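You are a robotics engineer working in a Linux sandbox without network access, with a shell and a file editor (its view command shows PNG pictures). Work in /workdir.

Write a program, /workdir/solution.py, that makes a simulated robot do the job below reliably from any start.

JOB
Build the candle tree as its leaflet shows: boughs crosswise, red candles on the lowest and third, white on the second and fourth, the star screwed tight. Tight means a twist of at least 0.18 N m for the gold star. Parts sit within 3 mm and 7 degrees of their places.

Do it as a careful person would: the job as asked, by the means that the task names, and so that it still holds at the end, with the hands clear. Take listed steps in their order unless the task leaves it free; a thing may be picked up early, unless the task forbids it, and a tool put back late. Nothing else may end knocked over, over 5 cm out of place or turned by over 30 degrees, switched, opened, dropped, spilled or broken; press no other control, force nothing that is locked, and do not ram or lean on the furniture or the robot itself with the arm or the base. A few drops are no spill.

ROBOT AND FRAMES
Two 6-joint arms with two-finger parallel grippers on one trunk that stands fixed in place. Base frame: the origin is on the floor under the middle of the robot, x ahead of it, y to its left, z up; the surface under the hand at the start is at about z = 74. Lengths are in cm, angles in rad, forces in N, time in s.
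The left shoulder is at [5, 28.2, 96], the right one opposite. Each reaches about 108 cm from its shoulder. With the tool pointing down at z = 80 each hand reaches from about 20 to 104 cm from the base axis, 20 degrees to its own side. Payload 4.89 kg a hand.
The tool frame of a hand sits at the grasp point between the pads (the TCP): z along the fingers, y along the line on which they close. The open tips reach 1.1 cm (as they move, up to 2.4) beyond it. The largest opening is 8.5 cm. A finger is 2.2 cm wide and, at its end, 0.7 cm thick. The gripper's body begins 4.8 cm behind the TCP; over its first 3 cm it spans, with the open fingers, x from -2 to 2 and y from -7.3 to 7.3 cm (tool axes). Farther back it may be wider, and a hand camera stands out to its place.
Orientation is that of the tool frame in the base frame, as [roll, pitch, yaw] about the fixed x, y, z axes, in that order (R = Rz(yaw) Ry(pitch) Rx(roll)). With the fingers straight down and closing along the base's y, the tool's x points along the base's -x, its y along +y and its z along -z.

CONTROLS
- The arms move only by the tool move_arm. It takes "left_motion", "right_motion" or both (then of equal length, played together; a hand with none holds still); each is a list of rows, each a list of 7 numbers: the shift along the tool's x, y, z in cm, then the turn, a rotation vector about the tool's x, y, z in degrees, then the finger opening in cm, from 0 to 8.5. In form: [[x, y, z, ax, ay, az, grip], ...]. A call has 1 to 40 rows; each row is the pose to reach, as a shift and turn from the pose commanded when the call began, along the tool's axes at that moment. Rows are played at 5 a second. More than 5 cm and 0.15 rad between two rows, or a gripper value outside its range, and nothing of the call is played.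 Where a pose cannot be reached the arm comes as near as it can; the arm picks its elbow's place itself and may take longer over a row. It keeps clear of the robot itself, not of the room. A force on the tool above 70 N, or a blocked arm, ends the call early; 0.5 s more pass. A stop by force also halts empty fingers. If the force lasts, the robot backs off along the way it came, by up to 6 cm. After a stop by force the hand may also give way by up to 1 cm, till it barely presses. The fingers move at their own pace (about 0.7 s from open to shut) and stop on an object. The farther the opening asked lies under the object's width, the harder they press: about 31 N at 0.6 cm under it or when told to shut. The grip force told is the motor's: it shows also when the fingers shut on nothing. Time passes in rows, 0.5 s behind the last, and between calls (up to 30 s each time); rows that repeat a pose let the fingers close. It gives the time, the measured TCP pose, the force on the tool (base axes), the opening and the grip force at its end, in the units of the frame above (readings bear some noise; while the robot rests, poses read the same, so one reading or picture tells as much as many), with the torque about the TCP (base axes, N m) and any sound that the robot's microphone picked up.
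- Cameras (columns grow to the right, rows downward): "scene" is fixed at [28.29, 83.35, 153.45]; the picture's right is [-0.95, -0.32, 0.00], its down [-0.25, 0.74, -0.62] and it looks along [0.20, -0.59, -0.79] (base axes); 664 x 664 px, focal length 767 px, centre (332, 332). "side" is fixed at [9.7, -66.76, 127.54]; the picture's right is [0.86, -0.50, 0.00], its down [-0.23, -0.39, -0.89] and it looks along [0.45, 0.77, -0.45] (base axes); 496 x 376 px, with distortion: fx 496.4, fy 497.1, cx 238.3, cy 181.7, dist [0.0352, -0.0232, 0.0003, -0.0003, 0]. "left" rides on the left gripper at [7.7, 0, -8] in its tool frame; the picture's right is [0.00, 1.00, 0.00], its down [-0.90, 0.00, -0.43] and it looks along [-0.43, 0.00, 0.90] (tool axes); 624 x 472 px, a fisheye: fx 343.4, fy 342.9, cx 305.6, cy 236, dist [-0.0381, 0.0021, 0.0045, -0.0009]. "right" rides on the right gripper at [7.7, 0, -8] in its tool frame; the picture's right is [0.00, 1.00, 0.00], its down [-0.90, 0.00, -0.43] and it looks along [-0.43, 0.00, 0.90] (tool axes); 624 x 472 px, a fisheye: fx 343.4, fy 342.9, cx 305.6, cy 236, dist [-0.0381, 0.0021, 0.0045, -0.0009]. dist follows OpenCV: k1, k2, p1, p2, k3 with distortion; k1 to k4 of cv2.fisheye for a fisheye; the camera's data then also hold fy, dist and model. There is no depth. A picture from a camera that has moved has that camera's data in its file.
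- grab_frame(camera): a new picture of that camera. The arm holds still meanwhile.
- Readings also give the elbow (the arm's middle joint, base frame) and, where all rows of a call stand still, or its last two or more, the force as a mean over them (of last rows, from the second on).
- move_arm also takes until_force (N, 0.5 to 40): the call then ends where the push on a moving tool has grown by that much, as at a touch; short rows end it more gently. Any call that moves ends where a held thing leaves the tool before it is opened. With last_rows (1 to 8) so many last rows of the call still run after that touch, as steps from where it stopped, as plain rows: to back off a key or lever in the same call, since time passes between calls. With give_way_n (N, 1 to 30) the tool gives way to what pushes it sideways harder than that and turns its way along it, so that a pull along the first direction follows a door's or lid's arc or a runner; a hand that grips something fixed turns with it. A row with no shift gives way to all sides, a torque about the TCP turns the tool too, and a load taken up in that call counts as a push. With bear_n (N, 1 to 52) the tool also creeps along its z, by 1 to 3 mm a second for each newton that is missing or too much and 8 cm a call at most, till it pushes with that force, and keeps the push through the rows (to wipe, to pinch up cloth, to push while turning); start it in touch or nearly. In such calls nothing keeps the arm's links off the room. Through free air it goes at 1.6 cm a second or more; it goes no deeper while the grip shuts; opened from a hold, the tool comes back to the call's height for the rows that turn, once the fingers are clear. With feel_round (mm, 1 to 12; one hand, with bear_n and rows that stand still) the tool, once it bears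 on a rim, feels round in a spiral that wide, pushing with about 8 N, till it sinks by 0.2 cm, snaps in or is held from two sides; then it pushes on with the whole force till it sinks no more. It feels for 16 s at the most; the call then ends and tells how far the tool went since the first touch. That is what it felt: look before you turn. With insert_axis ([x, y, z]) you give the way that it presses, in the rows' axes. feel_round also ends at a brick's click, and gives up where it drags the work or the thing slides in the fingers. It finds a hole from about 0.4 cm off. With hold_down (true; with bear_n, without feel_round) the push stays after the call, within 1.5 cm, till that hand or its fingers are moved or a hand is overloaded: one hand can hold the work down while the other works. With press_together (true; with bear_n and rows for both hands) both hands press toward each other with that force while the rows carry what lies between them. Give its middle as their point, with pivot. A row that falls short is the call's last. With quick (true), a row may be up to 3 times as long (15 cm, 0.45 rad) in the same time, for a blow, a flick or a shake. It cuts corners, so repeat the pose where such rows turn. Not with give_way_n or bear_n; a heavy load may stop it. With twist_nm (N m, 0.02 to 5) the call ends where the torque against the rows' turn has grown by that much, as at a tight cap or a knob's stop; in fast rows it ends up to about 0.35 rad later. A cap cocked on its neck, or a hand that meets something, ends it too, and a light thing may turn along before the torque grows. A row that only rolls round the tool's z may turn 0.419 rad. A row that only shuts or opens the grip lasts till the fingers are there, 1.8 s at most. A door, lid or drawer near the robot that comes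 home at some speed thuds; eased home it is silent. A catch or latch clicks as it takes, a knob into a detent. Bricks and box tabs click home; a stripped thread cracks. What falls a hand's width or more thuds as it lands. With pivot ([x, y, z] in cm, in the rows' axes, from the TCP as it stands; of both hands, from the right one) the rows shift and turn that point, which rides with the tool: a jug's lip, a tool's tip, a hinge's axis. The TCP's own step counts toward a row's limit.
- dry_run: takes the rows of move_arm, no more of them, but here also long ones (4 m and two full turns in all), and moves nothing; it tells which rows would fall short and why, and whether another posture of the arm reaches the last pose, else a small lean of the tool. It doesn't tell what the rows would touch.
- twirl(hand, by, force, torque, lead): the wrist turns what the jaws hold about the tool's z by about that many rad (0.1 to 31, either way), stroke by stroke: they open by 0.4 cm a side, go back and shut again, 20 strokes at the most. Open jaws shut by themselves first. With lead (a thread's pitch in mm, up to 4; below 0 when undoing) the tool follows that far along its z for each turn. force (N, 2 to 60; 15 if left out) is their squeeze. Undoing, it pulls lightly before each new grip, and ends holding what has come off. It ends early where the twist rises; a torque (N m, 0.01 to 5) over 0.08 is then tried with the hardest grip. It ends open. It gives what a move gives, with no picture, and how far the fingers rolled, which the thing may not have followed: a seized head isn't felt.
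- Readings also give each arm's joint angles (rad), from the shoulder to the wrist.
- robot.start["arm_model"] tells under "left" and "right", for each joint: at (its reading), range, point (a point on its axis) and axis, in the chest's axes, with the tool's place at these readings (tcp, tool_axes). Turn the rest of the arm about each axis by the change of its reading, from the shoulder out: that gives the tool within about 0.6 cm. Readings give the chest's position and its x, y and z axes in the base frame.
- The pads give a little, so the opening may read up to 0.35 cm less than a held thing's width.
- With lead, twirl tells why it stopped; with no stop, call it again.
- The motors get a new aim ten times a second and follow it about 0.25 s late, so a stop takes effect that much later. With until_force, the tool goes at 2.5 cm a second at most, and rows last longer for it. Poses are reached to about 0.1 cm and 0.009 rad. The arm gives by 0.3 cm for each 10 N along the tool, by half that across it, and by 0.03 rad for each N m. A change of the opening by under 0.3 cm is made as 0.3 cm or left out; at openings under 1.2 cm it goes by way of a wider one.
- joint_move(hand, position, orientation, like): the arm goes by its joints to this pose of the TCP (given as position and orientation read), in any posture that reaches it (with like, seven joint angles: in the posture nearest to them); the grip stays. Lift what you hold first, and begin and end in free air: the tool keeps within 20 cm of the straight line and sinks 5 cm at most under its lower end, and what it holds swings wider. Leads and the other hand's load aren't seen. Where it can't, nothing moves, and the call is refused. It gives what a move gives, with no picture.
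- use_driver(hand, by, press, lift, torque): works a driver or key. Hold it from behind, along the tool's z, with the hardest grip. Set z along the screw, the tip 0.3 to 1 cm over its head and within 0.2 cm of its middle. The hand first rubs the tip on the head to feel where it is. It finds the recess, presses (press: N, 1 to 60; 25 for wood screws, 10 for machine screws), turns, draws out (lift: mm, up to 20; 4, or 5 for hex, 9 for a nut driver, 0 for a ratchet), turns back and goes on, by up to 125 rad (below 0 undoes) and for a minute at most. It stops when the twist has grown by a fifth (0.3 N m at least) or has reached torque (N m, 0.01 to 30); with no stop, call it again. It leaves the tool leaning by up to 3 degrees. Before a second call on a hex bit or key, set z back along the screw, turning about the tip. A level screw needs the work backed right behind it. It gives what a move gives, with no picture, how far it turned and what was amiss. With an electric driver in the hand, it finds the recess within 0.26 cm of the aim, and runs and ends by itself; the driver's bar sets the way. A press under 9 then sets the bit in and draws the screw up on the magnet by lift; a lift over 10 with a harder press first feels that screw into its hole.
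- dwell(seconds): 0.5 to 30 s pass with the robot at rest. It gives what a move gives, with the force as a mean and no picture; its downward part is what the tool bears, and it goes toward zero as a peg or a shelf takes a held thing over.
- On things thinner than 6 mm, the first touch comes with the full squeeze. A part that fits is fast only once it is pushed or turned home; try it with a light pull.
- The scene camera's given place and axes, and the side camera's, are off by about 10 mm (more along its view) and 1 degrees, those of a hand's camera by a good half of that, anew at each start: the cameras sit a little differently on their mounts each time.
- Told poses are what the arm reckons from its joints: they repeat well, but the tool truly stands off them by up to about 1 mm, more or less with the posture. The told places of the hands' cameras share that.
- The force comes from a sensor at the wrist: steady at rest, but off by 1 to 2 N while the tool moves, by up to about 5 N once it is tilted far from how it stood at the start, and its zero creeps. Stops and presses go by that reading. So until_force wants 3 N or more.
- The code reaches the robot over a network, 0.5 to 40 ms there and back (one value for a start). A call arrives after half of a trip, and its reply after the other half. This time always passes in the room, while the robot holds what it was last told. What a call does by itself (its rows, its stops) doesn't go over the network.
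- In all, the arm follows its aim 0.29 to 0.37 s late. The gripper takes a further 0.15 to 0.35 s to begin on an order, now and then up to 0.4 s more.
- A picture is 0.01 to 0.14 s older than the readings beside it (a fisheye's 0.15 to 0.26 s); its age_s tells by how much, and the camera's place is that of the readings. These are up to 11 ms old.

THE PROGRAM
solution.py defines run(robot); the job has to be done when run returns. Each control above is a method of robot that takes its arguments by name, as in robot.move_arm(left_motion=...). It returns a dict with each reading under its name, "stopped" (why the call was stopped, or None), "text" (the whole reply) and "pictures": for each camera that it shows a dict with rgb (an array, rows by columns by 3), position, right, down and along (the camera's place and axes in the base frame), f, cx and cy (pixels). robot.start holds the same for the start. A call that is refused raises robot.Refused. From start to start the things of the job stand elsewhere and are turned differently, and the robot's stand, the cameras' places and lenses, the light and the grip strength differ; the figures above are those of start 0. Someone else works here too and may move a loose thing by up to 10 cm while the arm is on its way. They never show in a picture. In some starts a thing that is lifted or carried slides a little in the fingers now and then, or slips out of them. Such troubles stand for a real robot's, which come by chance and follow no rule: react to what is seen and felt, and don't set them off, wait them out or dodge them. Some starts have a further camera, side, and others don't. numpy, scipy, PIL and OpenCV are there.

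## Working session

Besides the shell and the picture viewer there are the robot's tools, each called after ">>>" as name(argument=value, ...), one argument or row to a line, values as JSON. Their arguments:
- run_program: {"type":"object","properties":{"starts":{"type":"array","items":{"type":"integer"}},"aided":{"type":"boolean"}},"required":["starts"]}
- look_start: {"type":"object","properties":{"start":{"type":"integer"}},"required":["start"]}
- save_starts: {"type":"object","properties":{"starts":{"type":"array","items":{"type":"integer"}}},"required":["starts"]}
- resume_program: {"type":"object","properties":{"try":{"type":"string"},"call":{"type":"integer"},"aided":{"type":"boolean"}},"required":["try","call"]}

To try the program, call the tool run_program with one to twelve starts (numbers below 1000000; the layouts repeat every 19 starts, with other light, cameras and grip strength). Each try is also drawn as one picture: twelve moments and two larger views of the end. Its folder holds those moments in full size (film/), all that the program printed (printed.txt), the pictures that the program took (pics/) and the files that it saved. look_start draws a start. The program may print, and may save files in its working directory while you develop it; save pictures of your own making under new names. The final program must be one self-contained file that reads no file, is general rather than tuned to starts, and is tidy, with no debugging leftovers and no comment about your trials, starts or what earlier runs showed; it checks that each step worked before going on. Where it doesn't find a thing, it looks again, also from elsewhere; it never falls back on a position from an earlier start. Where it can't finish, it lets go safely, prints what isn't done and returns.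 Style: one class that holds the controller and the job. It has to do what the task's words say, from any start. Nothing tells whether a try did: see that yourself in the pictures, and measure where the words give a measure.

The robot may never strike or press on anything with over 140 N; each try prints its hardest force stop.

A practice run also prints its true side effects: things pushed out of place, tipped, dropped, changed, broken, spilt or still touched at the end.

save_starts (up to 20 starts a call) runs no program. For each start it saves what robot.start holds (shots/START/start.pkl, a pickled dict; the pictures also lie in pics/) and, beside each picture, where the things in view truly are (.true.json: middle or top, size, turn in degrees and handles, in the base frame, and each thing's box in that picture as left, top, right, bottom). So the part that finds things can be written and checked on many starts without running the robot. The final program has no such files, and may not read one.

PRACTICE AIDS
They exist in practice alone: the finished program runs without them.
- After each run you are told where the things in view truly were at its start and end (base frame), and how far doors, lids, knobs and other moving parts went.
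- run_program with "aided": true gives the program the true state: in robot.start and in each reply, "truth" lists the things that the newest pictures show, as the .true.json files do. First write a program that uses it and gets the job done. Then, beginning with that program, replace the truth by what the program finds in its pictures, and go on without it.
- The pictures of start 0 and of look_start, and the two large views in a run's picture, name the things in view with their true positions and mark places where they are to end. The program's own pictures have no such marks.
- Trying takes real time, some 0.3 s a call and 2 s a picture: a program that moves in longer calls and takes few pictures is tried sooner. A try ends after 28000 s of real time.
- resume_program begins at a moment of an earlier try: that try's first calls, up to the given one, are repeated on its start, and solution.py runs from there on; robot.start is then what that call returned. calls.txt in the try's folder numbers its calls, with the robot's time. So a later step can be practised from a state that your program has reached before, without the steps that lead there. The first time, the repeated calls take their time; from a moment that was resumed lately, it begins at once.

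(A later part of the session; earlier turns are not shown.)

```bash
cd /workdir && cat src/3_parts.py src/4_fit.py
```

```text
# ---------------------------------------------------------------- the parts
# A part is a set of convex pieces, with its origin in the middle of its foot and z up its axis.
# Marks are closed lines on level faces; rests are the attitudes in which it can lie on a table.

BASE_TOP, POST_TOP, STUD_TOP = 3.2, 21.6, 23.1
BOUGH_HEIGHT, BEAD_HEIGHT, CANDLE_HEIGHT = 1.2, 2.5, 5.4
CUP_INSET, CUP_FLOOR, RACK_FLOOR = 1.6, 0.3, 0.6
LEAFLET = ((26, "red"), (22, "white"), (18, "red"), (14, "white"), (10, None))  # bough length, candles


def bough_seat(level):
    """On the stand; each bough lies across the one below."""
    return shift(z=BASE_TOP + level * (BOUGH_HEIGHT + BEAD_HEIGHT)) @ turn(z=90 * level)


def cup_seats(bough):
    return [shift(end * (bough.length / 2 - CUP_INSET), 0, CUP_FLOOR) for end in (-1, 1)]


def piece(colour, *rings):
    points = np.vstack(rings)
    hull = ConvexHull(points)
    return Record(colour=colour, points=points[hull.vertices], planes=np.unique(hull.equations.round(4), axis=0),
                  centre=points.mean(0), radius=norm(points - points.mean(0), axis=1).max())


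def lathe(colour, *profile, count=24):
    return piece(colour, *(circle(radius, z, count=count) for radius, z in profile))


def make_part(kind, name, pieces, marks=(), rests=(shift(),)):
    skin = []
    for item in pieces:
        low, high = item.points.min(0), item.points.max(0)
        axes = [np.linspace(a, b, int((b - a) / 0.2) + 2) for a, b in zip(low, high)]
        points = np.stack(np.meshgrid(*axes), -1).reshape(-1, 3)
        depth = np.max([points @ plane[:3] + plane[3] for plane in item.planes], 0)
        skin += [item.points, points[(depth < 0.01) & (depth > -0.2)]]
    return Record(kind=kind, name=name, colour=pieces[0].colour, pieces=pieces, marks=list(marks), rests=rests,
                  skin=np.vstack(skin), pose=None, last_seen=None, host=None, seat=None)


def make_stand():
    post = [rectangle(*halves, z) for half, z in ((0.62, BASE_TOP), (0.62, 21.1), (0.4, POST_TOP))
            for halves in ((half, 0.8 * half), (0.8 * half, half))]
    return make_part("stand", "stand", [lathe("red", (6.47, 0), (6.47, 2.2), (5.3, BASE_TOP), count=48),
                                        piece("wood", *post), lathe("any", (0.27, POST_TOP), (0.27, STUD_TOP), count=12)])


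def make_bough(length, cups):
    marks = [rectangle(0.7, 0.7, BOUGH_HEIGHT - 0.05)]
    marks += [circle(1.2, BOUGH_HEIGHT, end * (length / 2 - CUP_INSET)) for end in (-1, 1) if cups]
    bar = piece("green", rectangle(length / 2, 1.5, 0), rectangle(length / 2, 1.5, BOUGH_HEIGHT))
    bough = make_part("bough", f"{length} cm bough", [bar], marks)
    bough.length = length
    return bough


def make_bead():
    body = lathe("wood", (1.25, 0), (1.5, 0.28), (1.5, 2.22), (1.25, BEAD_HEIGHT))
    return make_part("bead", "bead", [body], [circle(0.83, 2.43), circle(0.83, 0.07)],
                     (shift(), shift(-1.25, 0, 1.5) @ turn(y=90)))


def make_candle(colour):
    body = lathe(colour, (0.65, 0), (0.65, 4.65), (0.22, 5.3), count=16)
    return make_part("candle", colour + " candle", [body], rests=(shift(), shift(-2.6, 0, 0.65) @ turn(y=90)))


def make_star():
    """The plate lies in the y-z plane."""
    pieces = [lathe("gold", (1.35, 0), (1.35, 1.4), (0.5, 1.9)), lathe("gold", (0.44, 1.9), (0.44, 3.4), count=12)]
    for point in range(5):
        angles = np.radians(72 * point + np.array([0, 36, 180, -36]))
        radii = np.array([2.8, 1.2, 0.5, 1.2])
        kite = np.c_[radii * np.sin(angles), 4.53 + radii * np.cos(angles)]
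        pieces.append(piece("gold", *(np.c_[np.full(4, x), kite] for x in (-0.5, 0.5))))
    return make_part("star", "star", pieces, [circle(0.33, 0)], (shift(-3.5, 0, 1.35) @ turn(y=96.7), shift()))


def placed(part, pose):
    """A copy of the part at another pose."""
    return Record(**{**vars(part), "pose": pose})


def joined(parts):
    """A copy of the first part that carries the pieces of all."""
    pieces = [piece(item.colour, apply(inv(parts[0].pose) @ part.pose, item.points))
              for part in parts for item in part.pieces]
    return Record(**{**vars(parts[0]), "pieces": pieces, "rests": (turn(z=bearing(parts[0].pose[:, 0])),)})


def lying(part):
    """Whether a part that has to be held from its top lies on its side."""
    return part.kind in ("star", "candle") and lean(part.pose) > 45


def middle(part):
    return apply(part.pose, (0, 0, part.skin[:, 2].max() / 2))
# ---------------------------------------------------------------- finding and measuring parts

def ramp(values, zero, one):
    return np.clip((values - zero) / (one - zero), 0, 1)


def colour_map(view, colour):
    """How well each pixel matches a paint, from 0 to 255. In the shade, green loses its hue."""
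    if colour not in view.maps:
        warm, yellow, light = chroma(view.rgb)
        warm, yellow = warm - view.tint[0], yellow - view.tint[1]
        shade = 0.7 * ramp(light - np.percentile(light[::4, ::4], 70), -0.9, -1.2) * ramp(warm, 0.2, 0.08)
        match = {"green": lambda: np.maximum(ramp(warm, -0.18, -0.3), shade) * ramp(yellow, -0.42, -0.3),
                 "red": lambda: ramp(warm - 0.8 * yellow, 0.25, 0.42) * ramp(warm, -0.05, 0.05),
                 "gold": lambda: ramp(yellow - 0.6 * abs(warm), 0.2, 0.38),
                 "white": lambda: (ramp(yellow + 0.5 * warm, -0.04, -0.14) * ramp(abs(warm + 0.1), 0.22, 0.16)
                                   * ramp(light, 3.6, 4.0)),
                 "wood": lambda: ramp(abs(warm - 0.08), 0.34, 0.24) * ramp(abs(yellow - 0.15), 0.4, 0.27),
                 "any": lambda: np.ones_like(warm)}[colour]()
        view.maps[colour] = (255 * match).astype(np.uint8)
    return view.maps[colour]


def crossing(planes, eye, points):
    """Where sight lines enter a convex piece, 1 being at the points; infinite where they miss it."""
    rate = (points - eye) @ planes[:, :3].T
    rate[abs(rate) < 1e-9] = 1e-9
    at = -(planes[:, :3] @ eye + planes[:, 3]) / rate
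    enter, leave = np.where(rate < 0, at, 0).max(1), np.where(rate > 0, at, np.inf).min(1)
    return np.where(enter < leave, enter, np.inf)


def along_loop(loop, eye, spacing):
    """Points at even angles of sight along a closed line, and the line's direction there."""
    corners = np.vstack([loop, loop[:1]])
    steps = np.linspace(0, len(loop), 8 * len(loop) + 1)

    def at(places):
        return np.stack([np.interp(places, np.arange(len(corners)), axis) for axis in corners.T], 1)

    arc = np.r_[0, norm(np.diff(unit(at(steps) - eye), axis=0), axis=1).cumsum()]
    count = max(6, int(arc[-1] / spacing))
    places = np.interp((np.arange(count) + 0.5) * arc[-1] / count, arc, steps)
    return at(places), unit(np.diff(corners, axis=0))[np.minimum(places.astype(int), len(loop) - 1)]


def visible_edges(view, part, others, floor):
    """Points on a part's outline and marks that a view can see: place, outward normal in the picture, paint."""
    pose = part.pose
    eye = apply(inv(pose), view.pose[:3, 3])
    loops = [(mark, "mark") for mark in part.marks]
    for item in part.pieces:
        sight = unit(item.points - eye)
        ahead = unit(sight.mean(0))
        flat = sight @ np.linalg.svd(ahead[None])[2][1:].T / np.maximum(sight @ ahead, 0.02)[:, None]
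        loops.append((item.points[cv2.convexHull(flat.astype(np.float32), returnPoints=False)[:, 0]], item.colour))
    points, tangents, inner, colours = [], [], [], []
    for loop, colour in loops:
        places, ways = along_loop(loop, eye, 3.5 / view.focal[0])
        points.append(places)
        tangents.append(ways)
        inner.append(unit(loop.mean(0) - places))
        colours += [colour] * len(places)
    points, tangents, inner, colours = np.vstack(points), np.vstack(tangents), np.vstack(inner), np.array(colours)
    world = apply(pose, points)
    pixels = project(view, world)
    normals = unit(project(view, apply(pose, points + 0.01 * tangents)) - pixels)[:, ::-1] * (1, -1)
    normals *= -np.sign((normals * (project(view, apply(pose, points + 0.01 * inner)) - pixels)).sum(1))[:, None]
    keep = (sample(view.free, pixels) == 255) & (world[:, 2] > floor)
    near = 1 - 0.15 / norm(points - eye, axis=1)
    for other in [part] + others:
        local, local_eye = apply(inv(other.pose), world), apply(inv(other.pose), view.pose[:3, 3])
        sight = unit(local - local_eye)
        for item in other.pieces:
            toward = item.centre - local_eye
            close = keep & (toward @ toward - (sight @ toward) ** 2 < (item.radius + 0.2) ** 2)
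            if close.any():
                enter = crossing(item.planes + (0, 0, 0, 0.01 if other is part else -0.1), local_eye, local[close])
                keep[close] = (enter > near[close]) & ~(np.isfinite(enter) & (colours[close] == item.colour))
    return points[keep], normals[keep], colours[keep]


def find_edges(view, pixels, normals, colours, reach):
    """For each point the offset along its normal of the likeliest edge, and how distinct that is (0 to 1)."""
    offsets = np.arange(-reach - 3, reach + 4)
    lines = pixels[:, None] + offsets[:, None] * normals[:, None]
    across = normals[:, None, ::-1] * (1, -1)
    profile = sum(sample(view.rgb, lines + k * across).astype(float) for k in (-1, 0, 1)) / 3
    slope = norm(profile[:, 4:-2] - profile[:, 2:-4], axis=2) / (profile.mean((1, 2))[:, None] + 30)
    slope = np.pad(slope, ((0, 0), (1, 1)), constant_values=9.0)
    paint = np.ones(lines.shape[:2])
    for colour in set(colours) - {"mark"}:
        paint[colours == colour] = sample(colour_map(view, colour), lines[colours == colour]) / 255
    inside, outside = np.maximum(paint[:, :-6], paint[:, 1:-5]), paint[:, 6:]
    strength = slope[:, 1:-1]
    merit = np.sqrt(strength) * (0.15 + 0.2 * inside + np.maximum(inside - outside, 0))
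    merit *= (strength >= slope[:, :-2]) & (strength > slope[:, 2:])
    merit *= np.exp(-(offsets[3:-3] / reach) ** 2)
    rows, best = np.arange(len(pixels)), merit.argmax(1)
    before, peak, after = (slope[rows, best + k] for k in range(3))
    fraction = np.clip((after - before) / (2 * np.maximum(2 * peak - before - after, 1e-6)), -0.5, 0.5)
    distinct = ramp(peak, 0.04, 0.22) * (merit[rows, best] > 0) * (0.4 + 0.6 * inside[rows, best])
    return best - reach + fraction, distinct


def fit(part, pose, views, spread, others=(), floor=-1.0, pivot=shift()):
    """Moves a pose till the part's edges lie on those in the pictures.

    `spread` is the expected error along and about the axes of `pivot`, a frame on the part. Gives the
    pose, the share of the visible edges that were found, and the same share for the marks alone."""
    tries = [align(part, pose, views, spread, others, floor, pivot, reaches)
             for reaches in ((8, 6, 4, 3, 3), (40, 30, 20, 14, 9, 6, 4, 3), (3, 3, 3))]
    best = max(tries, key=lambda result: result.score + 0.02 * (result is tries[0]))
    DBG("fit", part, pose, views, best, others, floor)
    return best


def align(part, pose, views, spread, others, floor, pivot, reaches):
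    def moved(change):
        return pose @ pivot @ motion(change) @ inv(pivot)

    spread = np.r_[spread, 0.7]  # the last unknown is a common widening of the outline, in pixels
    state = np.zeros(7)
    for reach in reaches:
        change = (state * spread)[:6]
        now, nudged = moved(change), [moved(change + step) for step in 0.01 * np.eye(6)]
        slopes, offsets, distinct, marked = [], [], [], []
        for view in views:
            hiding = list(others) + [load for load in view.loads if load.skin is not part.skin]
            points, normals, colours = visible_edges(view, placed(part, now), hiding, floor)
            if len(points) < 6:
                continue
            pixels = project(view, apply(now, points))
            offset, weight = find_edges(view, pixels, normals, colours, reach)
            columns = [((project(view, apply(near, points)) - pixels) * normals).sum(1) / 0.01 for near in nudged]
            slopes.append(np.stack(columns + [colours != "mark"], 1) * spread)
            offsets.append(offset - slopes[-1][:, 6] * state[6])
            distinct.append(weight)
            marked.append(colours == "mark")
        if sum(map(len, offsets)) < 12:
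            return Record(pose=pose, score=0.0, marks=0.0)
        slopes, offsets, distinct, marked = map(np.concatenate, (slopes, offsets, distinct, marked))
        step = np.zeros(7)
        for scale in reach * np.array([1.0, 0.5, 0.25, 0.2]):
            weights = distinct / (1 + ((offsets - slopes @ step) / scale) ** 2) / 3
            step = np.linalg.solve(slopes.T * weights @ slopes + np.eye(7), slopes.T * weights @ offsets - state)
        state += step
    misses = abs(offsets - slopes @ step)
    bevel = np.maximum(1, 0.08 * norm(slopes[:, :3] / spread[:3], axis=1))  # from close by, a mark is a band
    return Record(pose=moved((state * spread)[:6]), score=(distinct * ramp(misses, 2, 1)).mean(),
                  marks=(distinct * ramp(misses / bevel, 2, 1))[marked].sum() / max(1, marked.sum()))


def cells(points):
    """Rows and columns of points in a plan map."""
    index = np.round((np.asarray(points)[..., :2] - (AREA[0], AREA[2])) / CELL).astype(int)
    return np.clip(index[..., 0], 0, PLAN[0] - 1), np.clip(index[..., 1], 0, PLAN[1] - 1)


def top_map(parts):
    """Plan map of the parts' heights; far below the table where there is none."""
    tops = np.full(PLAN, -99, np.float32)
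    for part in parts:
        points = apply(part.pose, part.skin)
        np.maximum.at(tops, cells(points), points[:, 2].astype(np.float32))
    return tops


def evidence(views, heights, region):
    """Plan maps of how well the views agree that there is a surface with each paint."""
    rows, cols = np.nonzero(region)
    padding = -len(rows) % 100 + 100
    rows, cols = np.pad(rows, (0, padding)).reshape(100, -1), np.pad(cols, (0, padding)).reshape(100, -1)
    maps = {colour: np.zeros(PLAN, np.float32) for colour in ("green", "red", "white", "gold", "wood")}
    for level, colours in ((0.9, maps), (4.0, ("red", "white")), (heights[rows, cols] - 0.5, maps)):
        surface = grid(CELL)[rows, cols]
        surface[..., 2] = level
        total, sums = np.full(rows.shape, 0.05), dict.fromkeys(colours, 0.0)
        for view in views:
            pixels, seen = plan_view(view, surface)
            weight = seen * np.square(unit(surface - view.pose[:3, 3])[..., 2]) ** 2
            total += weight
            for colour in colours:
                sums[colour] += weight * sample(colour_map(view, colour), pixels) / 255
        for colour in colours:
            maps[colour][rows, cols] = np.maximum(maps[colour][rows, cols], sums[colour] / total * (total > 0.8))
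    return maps


def candidates(part, rest, plan, allowed, count):
    """Spots at which the outline of a resting part best fits a plan map of its paint."""
    points = apply(rest, part.skin)[:, :2]
    half = int((norm(points, axis=1).max() + 1.5) / CELL)
    shape = np.zeros((2 * half + 1,) * 2, np.float32)
    shape[tuple((np.round(points / CELL).astype(int) + half).T)] = 1
    border = cv2.dilate(shape, disc(1.25)) - cv2.dilate(shape, disc(0.5))
    template = shape / shape.sum() - border / border.sum()
    period = 360 if lean(rest) > 45 else 180 if part.kind in ("bough", "star") else 1
    best, best_yaw = np.zeros(PLAN, np.float32), np.zeros(PLAN)
    for yaw in range(0, period, 3 if part.kind == "bough" else 12):
        turned = cv2.warpAffine(template, cv2.getRotationMatrix2D((half, half), yaw, 1), template.shape)
        match = cv2.filter2D(plan, -1, turned, borderType=cv2.BORDER_CONSTANT)
        best_yaw[match > best] = yaw
        best = np.maximum(best, match)
    spots = []
    best *= allowed
    while len(spots) < count and best.max() > 0.2:
        row, col = np.unravel_index(best.argmax(), PLAN)
        spots.append(shift(AREA[0] + row * CELL, AREA[2] + col * CELL) @ turn(z=best_yaw[row, col]))
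        best[cv2.dilate(top_map([placed(part, spots[-1] @ rest)]), disc(1.5)) > 0] = 0
    return spots


def nearest_views(views, point, count):
    seeing = [view for view in views if sample(view.free, project(view, [point]))[0] == 255]
    return sorted(seeing, key=lambda view: norm(view.pose[:3, 3] - point))[:count]


def believable(part, result, expected=False):
    """Whether a fit shows the part. Less is asked where it is expected than in a search."""
    ease = 0.7 if expected else 1.0
    marked = part.kind == "bough" or (part.kind == "bead" and lean(result.pose) < 45)
    return (result.score > ease * (0.72 if part.colour in ("red", "green") and part.kind != "stand" else 0.55)
            and (result.marks > ease * 0.78 or not marked))


def measure_loose(part, pose, views, others):
    """Fits a loose part. One that lies flat, or stands upright, is taken to do so exactly."""
    standing = part.kind == "candle" and lean(pose) < 45
    floor = pose[2, 3] + 1.5 if standing else -1
    free = fit(part, pose, views, (0.7, 0.7, 0.7, 6, 6, 6), others, floor=floor)
    foot = RACK_FLOOR if standing and free.pose[2, 3] > RACK_FLOOR / 2 else 0
    if lean(free.pose) < 12 and free.pose[2, 3] < foot + 1:
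        level = shift(*middle(placed(part, free.pose))[:2], foot) @ turn(z=bearing(free.pose[:, 0]))
        flat = fit(part, level, views, (0.5, 0.5, 0.005, 0.01, 0.01, 4), others, floor=floor)
        if flat.score > free.score - 0.1:
            return flat
    return free


def read_scene(views):
    """What a set of views from above shows: relief, paints, and where low things such as parts may be."""
    measured = relief(views)
    heights = filled(measured)
    ground = cv2.morphologyEx(heights, cv2.MORPH_OPEN, disc(2.75))
    maps = evidence(views, heights, cv2.dilate(measured, disc(5)) >= 0)
    maps["wood"] *= ramp(heights - ground, 0.9, 1.8) * ramp(heights - ground, 4.6, 3.8)
    from_tall = CELL * ndimage.distance_transform_edt(cv2.erode(heights, disc(1.75)) < 8)
    low = (cv2.dilate(measured, disc(1)) >= 0) & (from_tall > np.where(cv2.dilate(ground, disc(1.5)) > 2.75, 8, 3.5))
    return Record(views=views, measured=measured, peaks=cv2.dilate(heights, disc(0.5)), ground=ground, maps=maps,
                  low=low)


def detect(wanted, known, scene):
    """Gives a pose to each of the wanted parts that the scene shows, apart from the known parts."""
    known = list(known)
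    for name in dict.fromkeys(part.name for part in wanted):
        missing = [part for part in wanted if part.name == name]
        model = missing[0]
        for rest in model.rests:
            if not missing:
                break
            upright = lean(rest) < 45
            racked = upright and model.kind == "candle"
            yaws = {"stand": (0, 30, 60)} if upright else {"bead": range(0, 180, 20), "candle": (0, 180)}
            taken = cv2.dilate(top_map(known), disc(0.5)) > 0
            results = []
            allowed = scene.low & (scene.peaks >= 1.2 * racked)
            for spot in candidates(model, rest, scene.maps[model.colour] * ~taken, allowed, len(missing) + 4):
                under = scene.ground[cells(spot[:3, 3])]
                lifts = [RACK_FLOOR] if racked else [0] + [under - 0.3] * int(1.2 < under < 4)
                near = nearest_views(scene.views, spot[:3, 3] + (0, 0, 2), 5)
                others = [part for part in known if apart(part.pose, spot) < 20]
                fits = [measure_loose(model, shift(z=lift) @ spot @ turn(z=yaw) @ rest, near, others)
                        for lift in lifts for yaw in yaws.get(model.kind, (0,))]
                DBG("cand", name, upright, spot[:2, 3], max((round(f.score, 2), round(f.marks, 2)) for f in fits))
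                results += [result for result in fits if believable(model, result)
                            and -0.7 < apply(result.pose, model.skin)[:, 2].min() < max(lifts) + 1.6]
            for result in sorted(results, key=lambda result: -result.score):
                centre = middle(placed(model, result.pose))
                if missing and all(norm(centre - middle(part)) > 2.5 for part in known if part.colour == model.colour):
                    missing[0].pose = result.pose
                    known.append(missing.pop(0))
```

```bash
cd /workdir && cat src/5_plan.py && sed -n 1,300p src/6_job.py
```

```text
# ---------------------------------------------------------------- reach, clearance and grasps

MARGINS = (0.0, 0.25, 0.5, 0.75, 1.25, 2.0, 3.0)
LINK_RADIUS = 7.0
BODY = np.vstack([box_points((6.2, -1.7, -11.5), (9.9, 1.7, -8.2), 0.6),
                  box_points((2, -1.5, -12), (7, 1.5, -9.5), 0.8), box_points((-5.6, -2.2, -12), (-2, 2.2, -8.4), 0.6),
                  circle(2.8, -8.3), *(circle(4.0, z) for z in np.arange(-19, -8, 1.0))])
EXTREMES = np.array([CAMERA + (1, 0, -2), (0, 5, -6), (0, -5, -6), (0, 0, 0)])  # of the hand
PARKED = {hand: shift(37, 6 + 57 * SIDE[hand], 38) @ pointing() for hand in HANDS}


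def arm_geometry(model, chest):
    """The lengths and offsets of an arm, from the robot's own model of it.

    `neighbour` is to hold the other, parked arm; `barred` collects places of the wrist that proved out of reach."""
    points, side = np.array(model["point"]), np.array(model["axis"][1])
    lateral = (points - points[0]) @ side
    flat = points - np.outer(lateral, side)
    return Record(base=apply(chest, points[0]), neighbour=np.full((1, 3), 1e3), barred=[],
                  upper_offset=lateral[1], forearm_offset=lateral[3], wrist_offset=lateral[5],
                  upper=norm(flat[3] - flat[1]), fore=norm(flat[4] - flat[3]),
                  link=abs((points[6] - points[5]) @ model["axis"][5]),
                  hand=(model["tcp"] - points[5]) @ model["tool_axes"][2])


def posture(arm, tool):
    """How an arm stands, elbow up, for a pose of its tool, and how awkward that is (infinite if impossible)."""
    axis = tool[:3, 2]
    wrist = tool[:3, 3] - arm.hand * axis
    radius = max(norm((wrist - arm.base)[:2]), 15.0)
    heading = bearing(wrist - arm.base) - np.degrees(np.arcsin(arm.wrist_offset / radius))
    ahead, side, up = turn(z=heading)[:3, :3].T
    link = unit(np.cross(axis, side))
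    knuckle = wrist - arm.link * link
    out, rise = (knuckle - arm.base) @ ahead, (knuckle - arm.base) @ up
    stretch = np.hypot(out, rise)
    roll = np.degrees(np.arctan2(np.cross(link, tool[:3, 0]) @ axis, -link @ tool[:3, 0]))
    slope = np.arctan2(rise, out) + np.arccos(np.clip(
        (stretch ** 2 + arm.upper ** 2 - arm.fore ** 2) / (2 * stretch * arm.upper), -1, 1))
    elbow = arm.base + arm.forearm_offset * side + arm.upper * (np.cos(slope) * ahead + np.sin(slope) * up)
    joints = [wrist + 5 * axis, wrist, knuckle, knuckle + (arm.forearm_offset - arm.wrist_offset) * side, elbow]
    links = np.linspace(joints[:-1], joints[1:], 5).reshape(-1, 3)
    berth = min(cdist(links, arm.neighbour).min() - 13, cdist(apply(tool, EXTREMES), arm.neighbour).min() - 11)
    spare = min((stretch - 18) / 10, (arm.upper + arm.fore - 1.5 - stretch) / 6, (169 - abs(roll)) / 10,
                (0.9 - abs(axis @ side)) / 0.1, berth / 3, *(norm(wrist - place) - 1.5 for place in arm.barred))
    return Record(twist=heading + roll, strain=np.inf if spare < 0 or out < 10 else max(0.0, 1 - spare), links=links,
                  upper_arm=np.array([arm.base, elbow - arm.forearm_offset * side]) + arm.upper_offset * side)


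def raised(arm, tool, height):
    """The tool's pose raised to a height, or as far as the arm reaches."""
    poses = (at_height(tool, z) for z in np.arange(height, tool[2, 3], -2))
    return next((pose for pose in poses if posture(arm, pose).strain < np.inf), tool)


def between(arm, start, goal, step, step_angle):
    """Poses on the way from one to another. The tool rolls the way round that the wrist allows."""
    ends = []
    for pose in (start, goal):
        swing = unit(np.cross((0, 0, -1), pose[:3, 2])) * (180 - lean(pose))
        twist, near = bearing(-(turn(*-swing) @ pose)[:, 0]), posture(arm, pose).twist
        ends.append(np.r_[pose[:3, 3], swing, near + wrap(twist - near)])
    change = ends[1] - ends[0]
    count = int(max(norm(change[:3]) / step, (norm(change[3:6]) + abs(change[6])) / step_angle)) + 1
    return [motion(state[:6]) @ pointing(state[6]) for state in np.linspace(*ends, count + 1)[1:]]


def trace(arm, stops, step, step_angle):
    """Poses on the way from the first stop through all the others."""
    return [pose for start, goal in zip(stops, stops[1:]) for pose in between(arm, start, goal, step, step_angle)]


@functools.lru_cache(maxsize=None)
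def hand_points(width):
    """Points on the fingers, and on the rest of the hand."""
    boxes = finger_boxes(width)
    return (np.vstack([box_points(*box, 0.4) for box in boxes[:4]]),
            np.vstack([box_points(*box, 0.7) for box in boxes[4:]] + [BODY]))


def obstacle_maps(clutter, parts):
    """Plan maps of the height of all things, widened by each of the margins and by an arm's thickness."""
    heights = np.maximum(clutter, top_map(parts))
    maps = [cv2.dilate(heights, disc(margin)) for margin in MARGINS]
    return np.stack(maps + [cv2.dilate(maps[-1], disc(LINK_RADIUS - MARGINS[-1]))], -1)


def gap(maps, points, headroom):
    """The widest margin that the points keep from all things; below zero if they touch one."""
    clear = (points[:, 2:] - maps[cells(points)][:, :-1]).min(0) > 0.05 + headroom * np.array(MARGINS)
    return MARGINS[clear.sum() - 1] if clear[0] else -1.0


def hazard(arm, tool, width, maps):
    """Cost of a pose of the tool: zero in the open, infinite if it is out of reach or touches something."""
    stance = posture(arm, tool)
    if stance.strain == np.inf:
        return np.inf
    fingers, rest = (apply(tool, points) for points in hand_points(round(width, 1)))
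    if (fingers[:, 2].min() < 0.08 or rest[:, 2].min() < 1
            or (stance.links[:, 2] - LINK_RADIUS < np.maximum(maps[cells(stance.links)][:, -1], 0)).any()):
        return np.inf
    finger_gap, rest_gap = gap(maps, fingers, 0), gap(maps, rest, 0.6)
    if finger_gap < 0 or rest_gap < 0.5:
        return np.inf
    return stance.strain + 0.6 / (0.25 + min(finger_gap, 1.25)) - 0.4 + 1.5 / rest_gap - 0.5


def twins(part):
    """Changes of pose that leave a part looking the same."""
    spins = [turn(z=yaw) for yaw in range(0, 360, {"bead": 15, "candle": 15, "stand": 90}.get(part.kind, 180))]
    return spins + [shift(z=BEAD_HEIGHT) @ turn(x=180) @ spin for spin in spins if part.kind == "bead"]


def grasps(part, purpose):
    """Ways to hold a part, to "mount" it, to "pass" it to the other hand or only to "shift" it on the table.

    Boughs and beads are held aslant, so that the hand can follow them down beside the post."""
    def from_the_side(z, slope, depth):
        return [(abs(tilt) / 50, shift(z=z) @ turn(y=slope + tilt) @ turn(z=flip) @ shift(z=-depth - abs(tilt) / 90))
                for flip in (0, 180) for tilt in tilts]

    tilts = (0, -25, 25) if purpose == "shift" else (0,)
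    if part.kind == "bough":
        holds, rolls = [(0.3, 0, 0), (0.1, 2.6, 30), (0.4, 1.5, 36), (1.0, 4.4, 21), (2.5, 6.2, 10)], (0,)
        if purpose == "shift":
            holds = [(abs(back) / 5 + abs(tilt) / 100, back, tilt) for back in (0, -3.5, 3.5, -7, 7) for tilt in tilts]
            rolls = (0, -10, 10)
        width, ways = 3.0, [(cost + abs(roll) / 10,
                             shift(-back, 0, 0.6) @ turn(x=roll) @ shift(z=2.3) @ pointing(0, -tilt))
                            for cost, back, tilt in holds for roll in rolls if abs(back) < part.length / 2]
    elif part.kind == "bead":
        width, ways = 3.0, [(tilt / 200, shift(z=1.35) @ pointing(0, -tilt) @ shift(z=-depth))
                            for tilt, depth in ((0, 1.5), (20, 1.7), (38, 1.88))]
        ways += from_the_side(1.25, 90, 1.4) * (purpose == "shift")
    elif part.kind == "stand":
        width, ways = 1.2, [(z / 10, shift(z=z) @ pointing(0, -40) @ shift(z=-1.2)) for z in (6, 9, 12)]
    elif purpose != "mount" and lying(part):
        width, ways = (2.7, from_the_side(0.5, 83.3, 1.4)) if part.kind == "star" else (1.3, from_the_side(1.1, 90, 1.95))
    elif part.kind == "candle":
        width, ways = 1.3, [(abs(tilt) / 20, shift(z=4.1) @ pointing(0, tilt) @ shift(z=-1.3)) for tilt in (0, -22, 22)]
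    else:
        width, ways = 1.0, [(0, shift(z=5.5) @ pointing(90))]
    return [Record(cost=cost + extra, tool=tool, width=width, opening=width + room)
            for cost, tool in ways for room, extra in ((1.6, 0), (0.8, 0.5))]


def grasp_options(arm, part, pose, grasp, maps, changes):
    """The part's twin poses at which this grasp is possible, cheapest first, as (cost, pose)."""
    options = []
    for change in changes:
        tool = pose @ change @ grasp.tool
        if lean(tool) > 118 and abs(tool[2, 1]) < 0.3:
            cost = hazard(arm, tool, grasp.opening, maps)
            if cost < np.inf:
                cost += min(max(posture(arm, at_height(tool, z)).strain for z in (tool[2, 3] + 4, STUD_TOP + 8)), 3)
                options.append((cost + abs(bearing(-tool[:, 0])) / 600 + 3 * abs(tool[2, 1]), pose @ change))
    return sorted(options, key=lambda option: option[0])
# ---------------------------------------------------------------- the robot at work

NUDGES = np.vstack([np.zeros(3), circle(0.1, 0, count=6), circle(0.2, 0, count=8)])  # to feel for a hole
SCATTER = np.repeat((0.06, 0.3), 3)  # of the poses that an arm reaches
AWKWARD = 7.0  # the cost of a plan from which it is better to move the part first
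TIGHT = 0.26  # N m; the job asks for at least 0.18


class TreeBuilder:
    """The controller and the job. A step that goes amiss raises RuntimeError and is then tried again."""

    def __init__(self, robot):
        self.robot = robot
        self.setbacks = (RuntimeError, ValueError, robot.Refused)
        self.failures, self.wary, self.trim = 0, False, 0.0
        self.chance = np.random.default_rng(0)
        self.reading = robot.start
        chest = shift(*self.reading["chest position"]) @ shift(z=-TABLE)
        chest[:3, :3] = np.transpose(self.reading["chest axes"])
        self.arms = {hand: arm_geometry(robot.start["arm_model"][hand], chest) for hand in HANDS}
        for hand, arm in self.arms.items():
            self.arms[OTHER[hand]].neighbour = np.linspace(*posture(arm, PARKED[hand]).upper_arm, 12)
        self.table = dict.fromkeys(HANDS, TABLE)
        self.mount = dict.fromkeys(HANDS, shift())
        self.tint = dict.fromkeys(HANDS)
        self.held = dict.fromkeys(HANDS)
        self.aim = {hand: self.pose(hand) for hand in HANDS}
        self.opening = {hand: min(8.5, self.width(hand)) for hand in HANDS}
        self.relief = np.full(PLAN, -1, np.float32)
        self.clutter = np.full(PLAN, -99, np.float32)
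        self.doubt = np.zeros(PLAN, int)
        self.stand = make_stand()
        self.tree = [self.stand]
        self.post_measured = False
        self.boughs = [make_bough(length, colour) for length, colour in LEAFLET]
        self.candles = [make_candle(colour) for _, colour in LEAFLET * 2 if colour]
        self.loose = self.boughs + [make_star()] + self.candles + [make_bead() for _ in LEAFLET]

    # ---- moving

    def pose(self, hand):
        pose = shift(*self.reading[hand + "_position"]) @ shift(z=-self.table[hand])
        pose[:3, :3] = Rotation.from_euler("xyz", self.reading[hand + "_orientation"]).as_matrix()
        return pose

    def force(self, hand):
        return np.array(self.reading[hand + "_ft_force"])

    def width(self, hand):
        return self.reading[hand + "_width"]

    def twist(self, hand):
        return self.reading[hand + "_ft_torque"][2]

    def rows(self, hand, poses):
        rows, spin = [], np.zeros(3)
        for pose in poses:
            row = as_vector(inv(self.aim[hand]) @ pose)
            spin = min((row[3:] + whole * unit(row[3:]) for whole in (0, -360)), key=lambda way: norm(way - spin))
            rows.append(np.r_[row[:3], spin, self.opening[hand]].tolist())
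        return rows

    def move(self, hand, *goals, opening=None, step=4.0, step_angle=7.5, free=False, **options):
        """Moves through the goals. False if the arm stopped short of the last.

        Rows count from the commanded pose, the aim. As the arm gives under load, a reading
        corrects the aim only in free air and after a stop."""
        if opening is not None:
            self.opening[hand] = opening
        poses = trace(self.arms[hand], (self.aim[hand], *goals), step, step_angle)
        while poses:
            rows = list(itertools.takewhile(lambda row: norm(row[3:6]) < 200, self.rows(hand, poses[:40])))
            self.reading = self.robot.move_arm(**{hand + "_motion": rows}, **options)
            self.aim[hand], poses = poses[len(rows) - 1], poses[len(rows):]
            error = as_vector(inv(self.aim[hand]) @ self.pose(hand))
            DBG("move", self, hand, self.aim[hand], error, options)
            stopped = self.reading["stopped"] or norm(error[:3]) > 1 or norm(error[3:]) > 4
            if free or stopped:
                self.aim[hand] = self.aim[hand] @ motion(error - 0.75 * np.clip(error, -SCATTER, SCATTER))
            self.check_grip(hand)
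            if stopped:
                return False
        return True

    def go(self, hand, *goals, **options):
        """Moves through free air. After a stop there, the rest of the step is done slowly and by feel."""
        if self.wary:
            options.setdefault("until_force", 15)
        if not self.move(hand, *goals, free=True, **options):
            self.wary = True
            raise RuntimeError(f"the {hand} hand was stopped on its way")

    def set_fingers(self, hand, opening):
        self.move(hand, self.aim[hand], self.aim[hand], opening=opening)

    def check_grip(self, hand):
        held = self.held[hand]
        if held and (self.width(hand) < held.width / 2 or "left the tool" in str(self.reading["stopped"])):
            self.held[hand] = None
            held.part.last_seen = self.pose(hand) @ held.inner
            raise RuntimeError(f"the {held.part.name} slipped out of the fingers")

    def reachable(self, hand, *tools):
        """Whether the robot confirms that the hand can go to these poses in turn, each time from above."""
        arm, start = self.arms[hand], self.aim[hand]
        stops = [raised(arm, tool, height) for tool in (start, *tools) for height in (30, 0, 30)]
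        try:
            reply = self.robot.dry_run(**{hand + "_motion": self.rows(hand, trace(arm, stops[1:], 30, 45))})
        except self.robot.Refused:
            return False
        DBG("dry", reply["text"])
        return "every row is in reach" in reply["text"]

    def things(self, *without):
        return [part for part in self.tree + self.loose
                if part.pose is not None and not any(part is other for other in without)]

    def racked(self):
        return [part for part in self.things() if part.kind == "candle" and abs(part.pose[2, 3] - RACK_FLOOR) < 0.03]

    def maps(self, *without):
        """The relief shows things a little too wide; their outlines are trimmed where there is no other way."""
        return obstacle_maps(cv2.erode(self.clutter, disc(self.trim)), self.things(*without))

    def roomy(self, hand, tool, maps, margin):
        """Whether the hand, with what it holds, keeps this margin from everything."""
        width, held = round(self.width(hand)), self.held[hand]
        points = np.vstack(hand_points(width) + ((apply(held.inner, held.part.skin[::5]),) if held else ()))
        return hazard(self.arms[hand], tool, width, maps) < np.inf and gap(maps, apply(tool, points), 0.8) >= margin

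    def travel(self, hand, goal, opening=None):
        """Goes up, across and down to the goal. An empty hand crosses, and sets its fingers, above the tree's top."""
        arm, maps, start = self.arms[hand], self.maps(), self.aim[hand]
        low = 0 if self.held[hand] or apart(start, goal) < 8 else STUD_TOP + 5
        step, hub = 3.0 if self.held[hand] else 4.5, shift(50, 22 * SIDE[hand], 30) @ pointing()
        for stops, margin, lowest in (([goal], 2.0, low), ([hub, goal], 2.0, low), ([goal], 0.25, 36)):
            line = [start] + trace(arm, [start] + stops, step - 0.1, 7.2)
            for height in np.arange(max(lowest, min(start[2, 3], goal[2, 3])), 48, 2.5):
                way = [raised(arm, tool, height) for tool in line]
                if all(self.roomy(hand, tool, maps, margin) for tool in trace(arm, way, 2.3, 8)):
                    if opening not in (None, self.opening[hand]) and way[0] is not start:
                        self.go(hand, way.pop(0), step=step)
                    return self.go(hand, *way, goal, opening=opening, step=step)
        raise RuntimeError(f"there is no free way for the {hand} hand")

    def park(self, hand):
        if norm(as_vector(inv(PARKED[hand]) @ self.aim[hand])) > 2:
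            self.travel(hand, PARKED[hand])

    def lookout(self, hand, tool, rise):
        """A pose above the given one, moved on if there is room, so that the camera looks down on the spot."""
        maps, ahead = self.maps(), -unit(tool[:2, 0])
        poses = [shift(*(ahead * forward), rise) @ tool for forward in (0, 1.5, 3, 4.5, 6)]
        return (poses[:1] + list(itertools.takewhile(lambda pose: self.roomy(hand, pose, maps, 1.25), poses[1:])))[-1]

    # ---- looking

    def look(self, hand):
        self.reading = self.robot.dwell(seconds=0.5)
        self.check_grip(hand)
        picture = self.robot.grab_frame(camera=hand)["pictures"][hand]
        view = make_view(picture, hand, self.pose(hand), self.width(hand))
        view.told = shift(z=-self.table[hand]) @ view.told
        view.tint = self.tint[hand]
        view.loads = [placed(held.part, self.pose(side) @ held.inner) for side, held in self.held.items() if held]
        set_mount(view, self.mount[hand])
        DBG("look", self, view)
        return view

    def overview(self, hand, stations):
        """Pictures from high above the table; a station is the camera's x and y and the hand's yaw and tilt."""
        self.park(OTHER[hand])
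        views = []
        for x, y, yaw, tilt in stations:
            tool = shift(x, y, 42) @ pointing(yaw, tilt) @ shift(*-CAMERA)
            if self.roomy(hand, tool, self.maps(), 2.0):
                self.travel(hand, tool, opening=0)
                views.append(self.look(hand))
        return views

    def sweep(self, hand, offset=0):
        """An overview of this hand's half of the table."""
        side = SIDE[hand]
        rows = ((39, (49, 35, 21, 7), 0, 10), (52, (1, 14, 28, 42), 85, 12), (65, (49, 35, 21, 7), -60, 0))
        return self.overview(hand, [(x + offset, 13 + side * (y + offset), side * yaw, tilt - 18 * (k == 2))
                                    for x, ys, yaw, tilt in rows for k, y in enumerate(ys)])

    def prepare(self):
        """Surveys the table with both hands and calibrates their cameras on it."""
        for hand in HANDS:
            self.go(hand, at_height(self.aim[hand], 38), opening=0)
        everything = []
        for hand in HANDS:
            views = []
            for offset in (0, -5):
                views += self.sweep(hand, offset)
                self.tint[hand] = table_tint(views)
                for view in views:
                    view.tint = self.tint[hand]
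                result = calibrate(views)
                if result:
                    break
            else:
                raise RuntimeError(f"the {hand} camera could not be calibrated")
            self.mount[hand], rise = result
            self.table[hand] += rise
            self.aim[hand] = shift(z=-rise) @ self.aim[hand]
            DBG("cal", hand, as_vector(self.mount[hand]), rise)
            for view in views:
                view.told, view.tool = shift(z=-rise) @ view.told, shift(z=-rise) @ view.tool
                set_mount(view, self.mount[hand])
            everything += views
        self.take_stock(everything)
        if not self.missing():
            self.doubt[self.clutter > 3.5] = 2  # what stands there is no part of the kit
        return True

    def take_stock(self, views):
        """Brings the places of the parts and the map of all other things up to date."""
        scene = read_scene(views)
        wall = far_edge(np.maximum(self.relief, scene.measured))
        scene.low &= self.doubt < 2
        scene.low[wall - 6:] = False
        if self.stand.pose is not None and not self.post_measured:
            whole = joined(self.tree)
            detect([whole], [], scene)
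            self.follow_tree(shift(*(whole.pose - self.stand.pose)[:2, 3]) @ self.stand.pose)
        for part in self.loose:
            if part.pose is not None and scene.measured[cells(middle(part))] >= 0:
                result = measure_loose(part, part.pose, nearest_views(views, middle(part), 4), self.things(part))
                part.pose, part.last_seen = (result.pose, None) if believable(part, result, True) else (None, part.pose)
        detect(self.missing(), self.things(), scene)

        measured = scene.measured.copy()
        measured[cv2.dilate(top_map(self.things()), disc(1.5)) > 0] = 0
        measured[cv2.dilate(top_map(self.racked()), disc(1.75)) > 0] = 2
        measured[cv2.dilate(top_map(self.tree[1:]), disc(5)) > 0] = -1
        self.relief = np.where(measured >= 0, measured, self.relief)
        heights = cv2.morphologyEx(filled(self.relief), cv2.MORPH_OPEN, disc(0.75))
        self.clutter = np.where(heights > 1.2, heights, -99).astype(np.float32)
        self.clutter[wall:] = 200
        DBG("stock", self, scene)

    def missing(self):
        return [part for part in self.tree + self.loose
                if part.pose is None and not any(held and held.part is part for held in self.held.values())]

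    def look_round(self, place):
        """An overview of the surroundings of a place, taken with a free hand."""
        x, y = np.clip(place[0, 3] - 4, 42, 66), np.clip(place[1, 3], -35, 60)
        hand = max((hand for hand in HANDS if not self.held[hand]), key=lambda hand: SIDE[hand] * (y - 5))
        spots = [(x, y), *(circle(10, 0, count=6)[:, :2] + (x, y))]
        return self.overview(hand, [(*spot, 0, np.clip(spot[0] - place[0, 3] + 12, -5, 25)) for spot in spots])

    def search(self, name):
        """Looks for lost parts where they were last seen, and for the part of this name all over the table."""
        for part in self.missing():
            if part.pose is None and part.last_seen is not None:
                views, part.last_seen = self.look_round(part.last_seen), None
                if not (part.host and self.confirm(part, views)):
                    part.host = None
                    self.take_stock(views)
        for offset in (4, -4):
            wanted = [part for part in self.loose if part.name == name]
            if self.stand.pose is None or 0 < len(wanted) == sum(part.name == name for part in self.missing()):
                self.take_stock([view for hand in HANDS if not self.held[hand] for view in self.sweep(hand, offset)])

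    def distrust(self, part):
        """Counts a loose part as lost. A spot that disappoints twice is left out of later searches."""
        self.doubt += cv2.dilate(top_map([part]), disc(1)) > 0
        part.pose, part.last_seen = None, part.pose

    def locate(self, part, views):
        """Measures a loose part from close by."""
        result = measure_loose(part, part.pose, views, self.things(part))
        newest = fit(part, result.pose, views[-1:], (0.1, 0.1, 0.1, 1, 1, 1), self.things(part))
        DBG("locate", part.name, round(result.score, 2), round(result.marks, 2), round(newest.score, 2))
        if not (believable(part, result, expected=True) and newest.score > 0.3):
            self.distrust(part)
            raise RuntimeError(f"the {part.name} is not where it was")
        part.pose = shift(z=max(0.0, -0.1 - apply(result.pose, part.skin)[:, 2].min())) @ result.pose

    def follow_tree(self, pose):
        change = pose @ inv(self.stand.pose)
        for part in self.tree:
            part.pose = change @ part.pose

    def locate_tree(self, views):
        result = fit(joined(self.tree), self.stand.pose, views, (0.3, 0.3, 0.005, 0.01, 0.01, 0.01))
        DBG("tree", self, result)
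        if not believable(self.stand, result, expected=True):
            self.post_measured = False
            self.take_stock(self.look_round(self.stand.pose))
            raise RuntimeError("the stand is not where it was")
        self.follow_tree(upright(result.pose))

    def measure_post(self):
        """Finds how the square post is turned, from right above: by its outline, or by the boughs on it."""
        maps, whole = self.maps(), joined(self.tree)
        options = [(hazard(self.arms[hand], tool, 4, maps) + abs(yaw) / 200, hand, tool)
```

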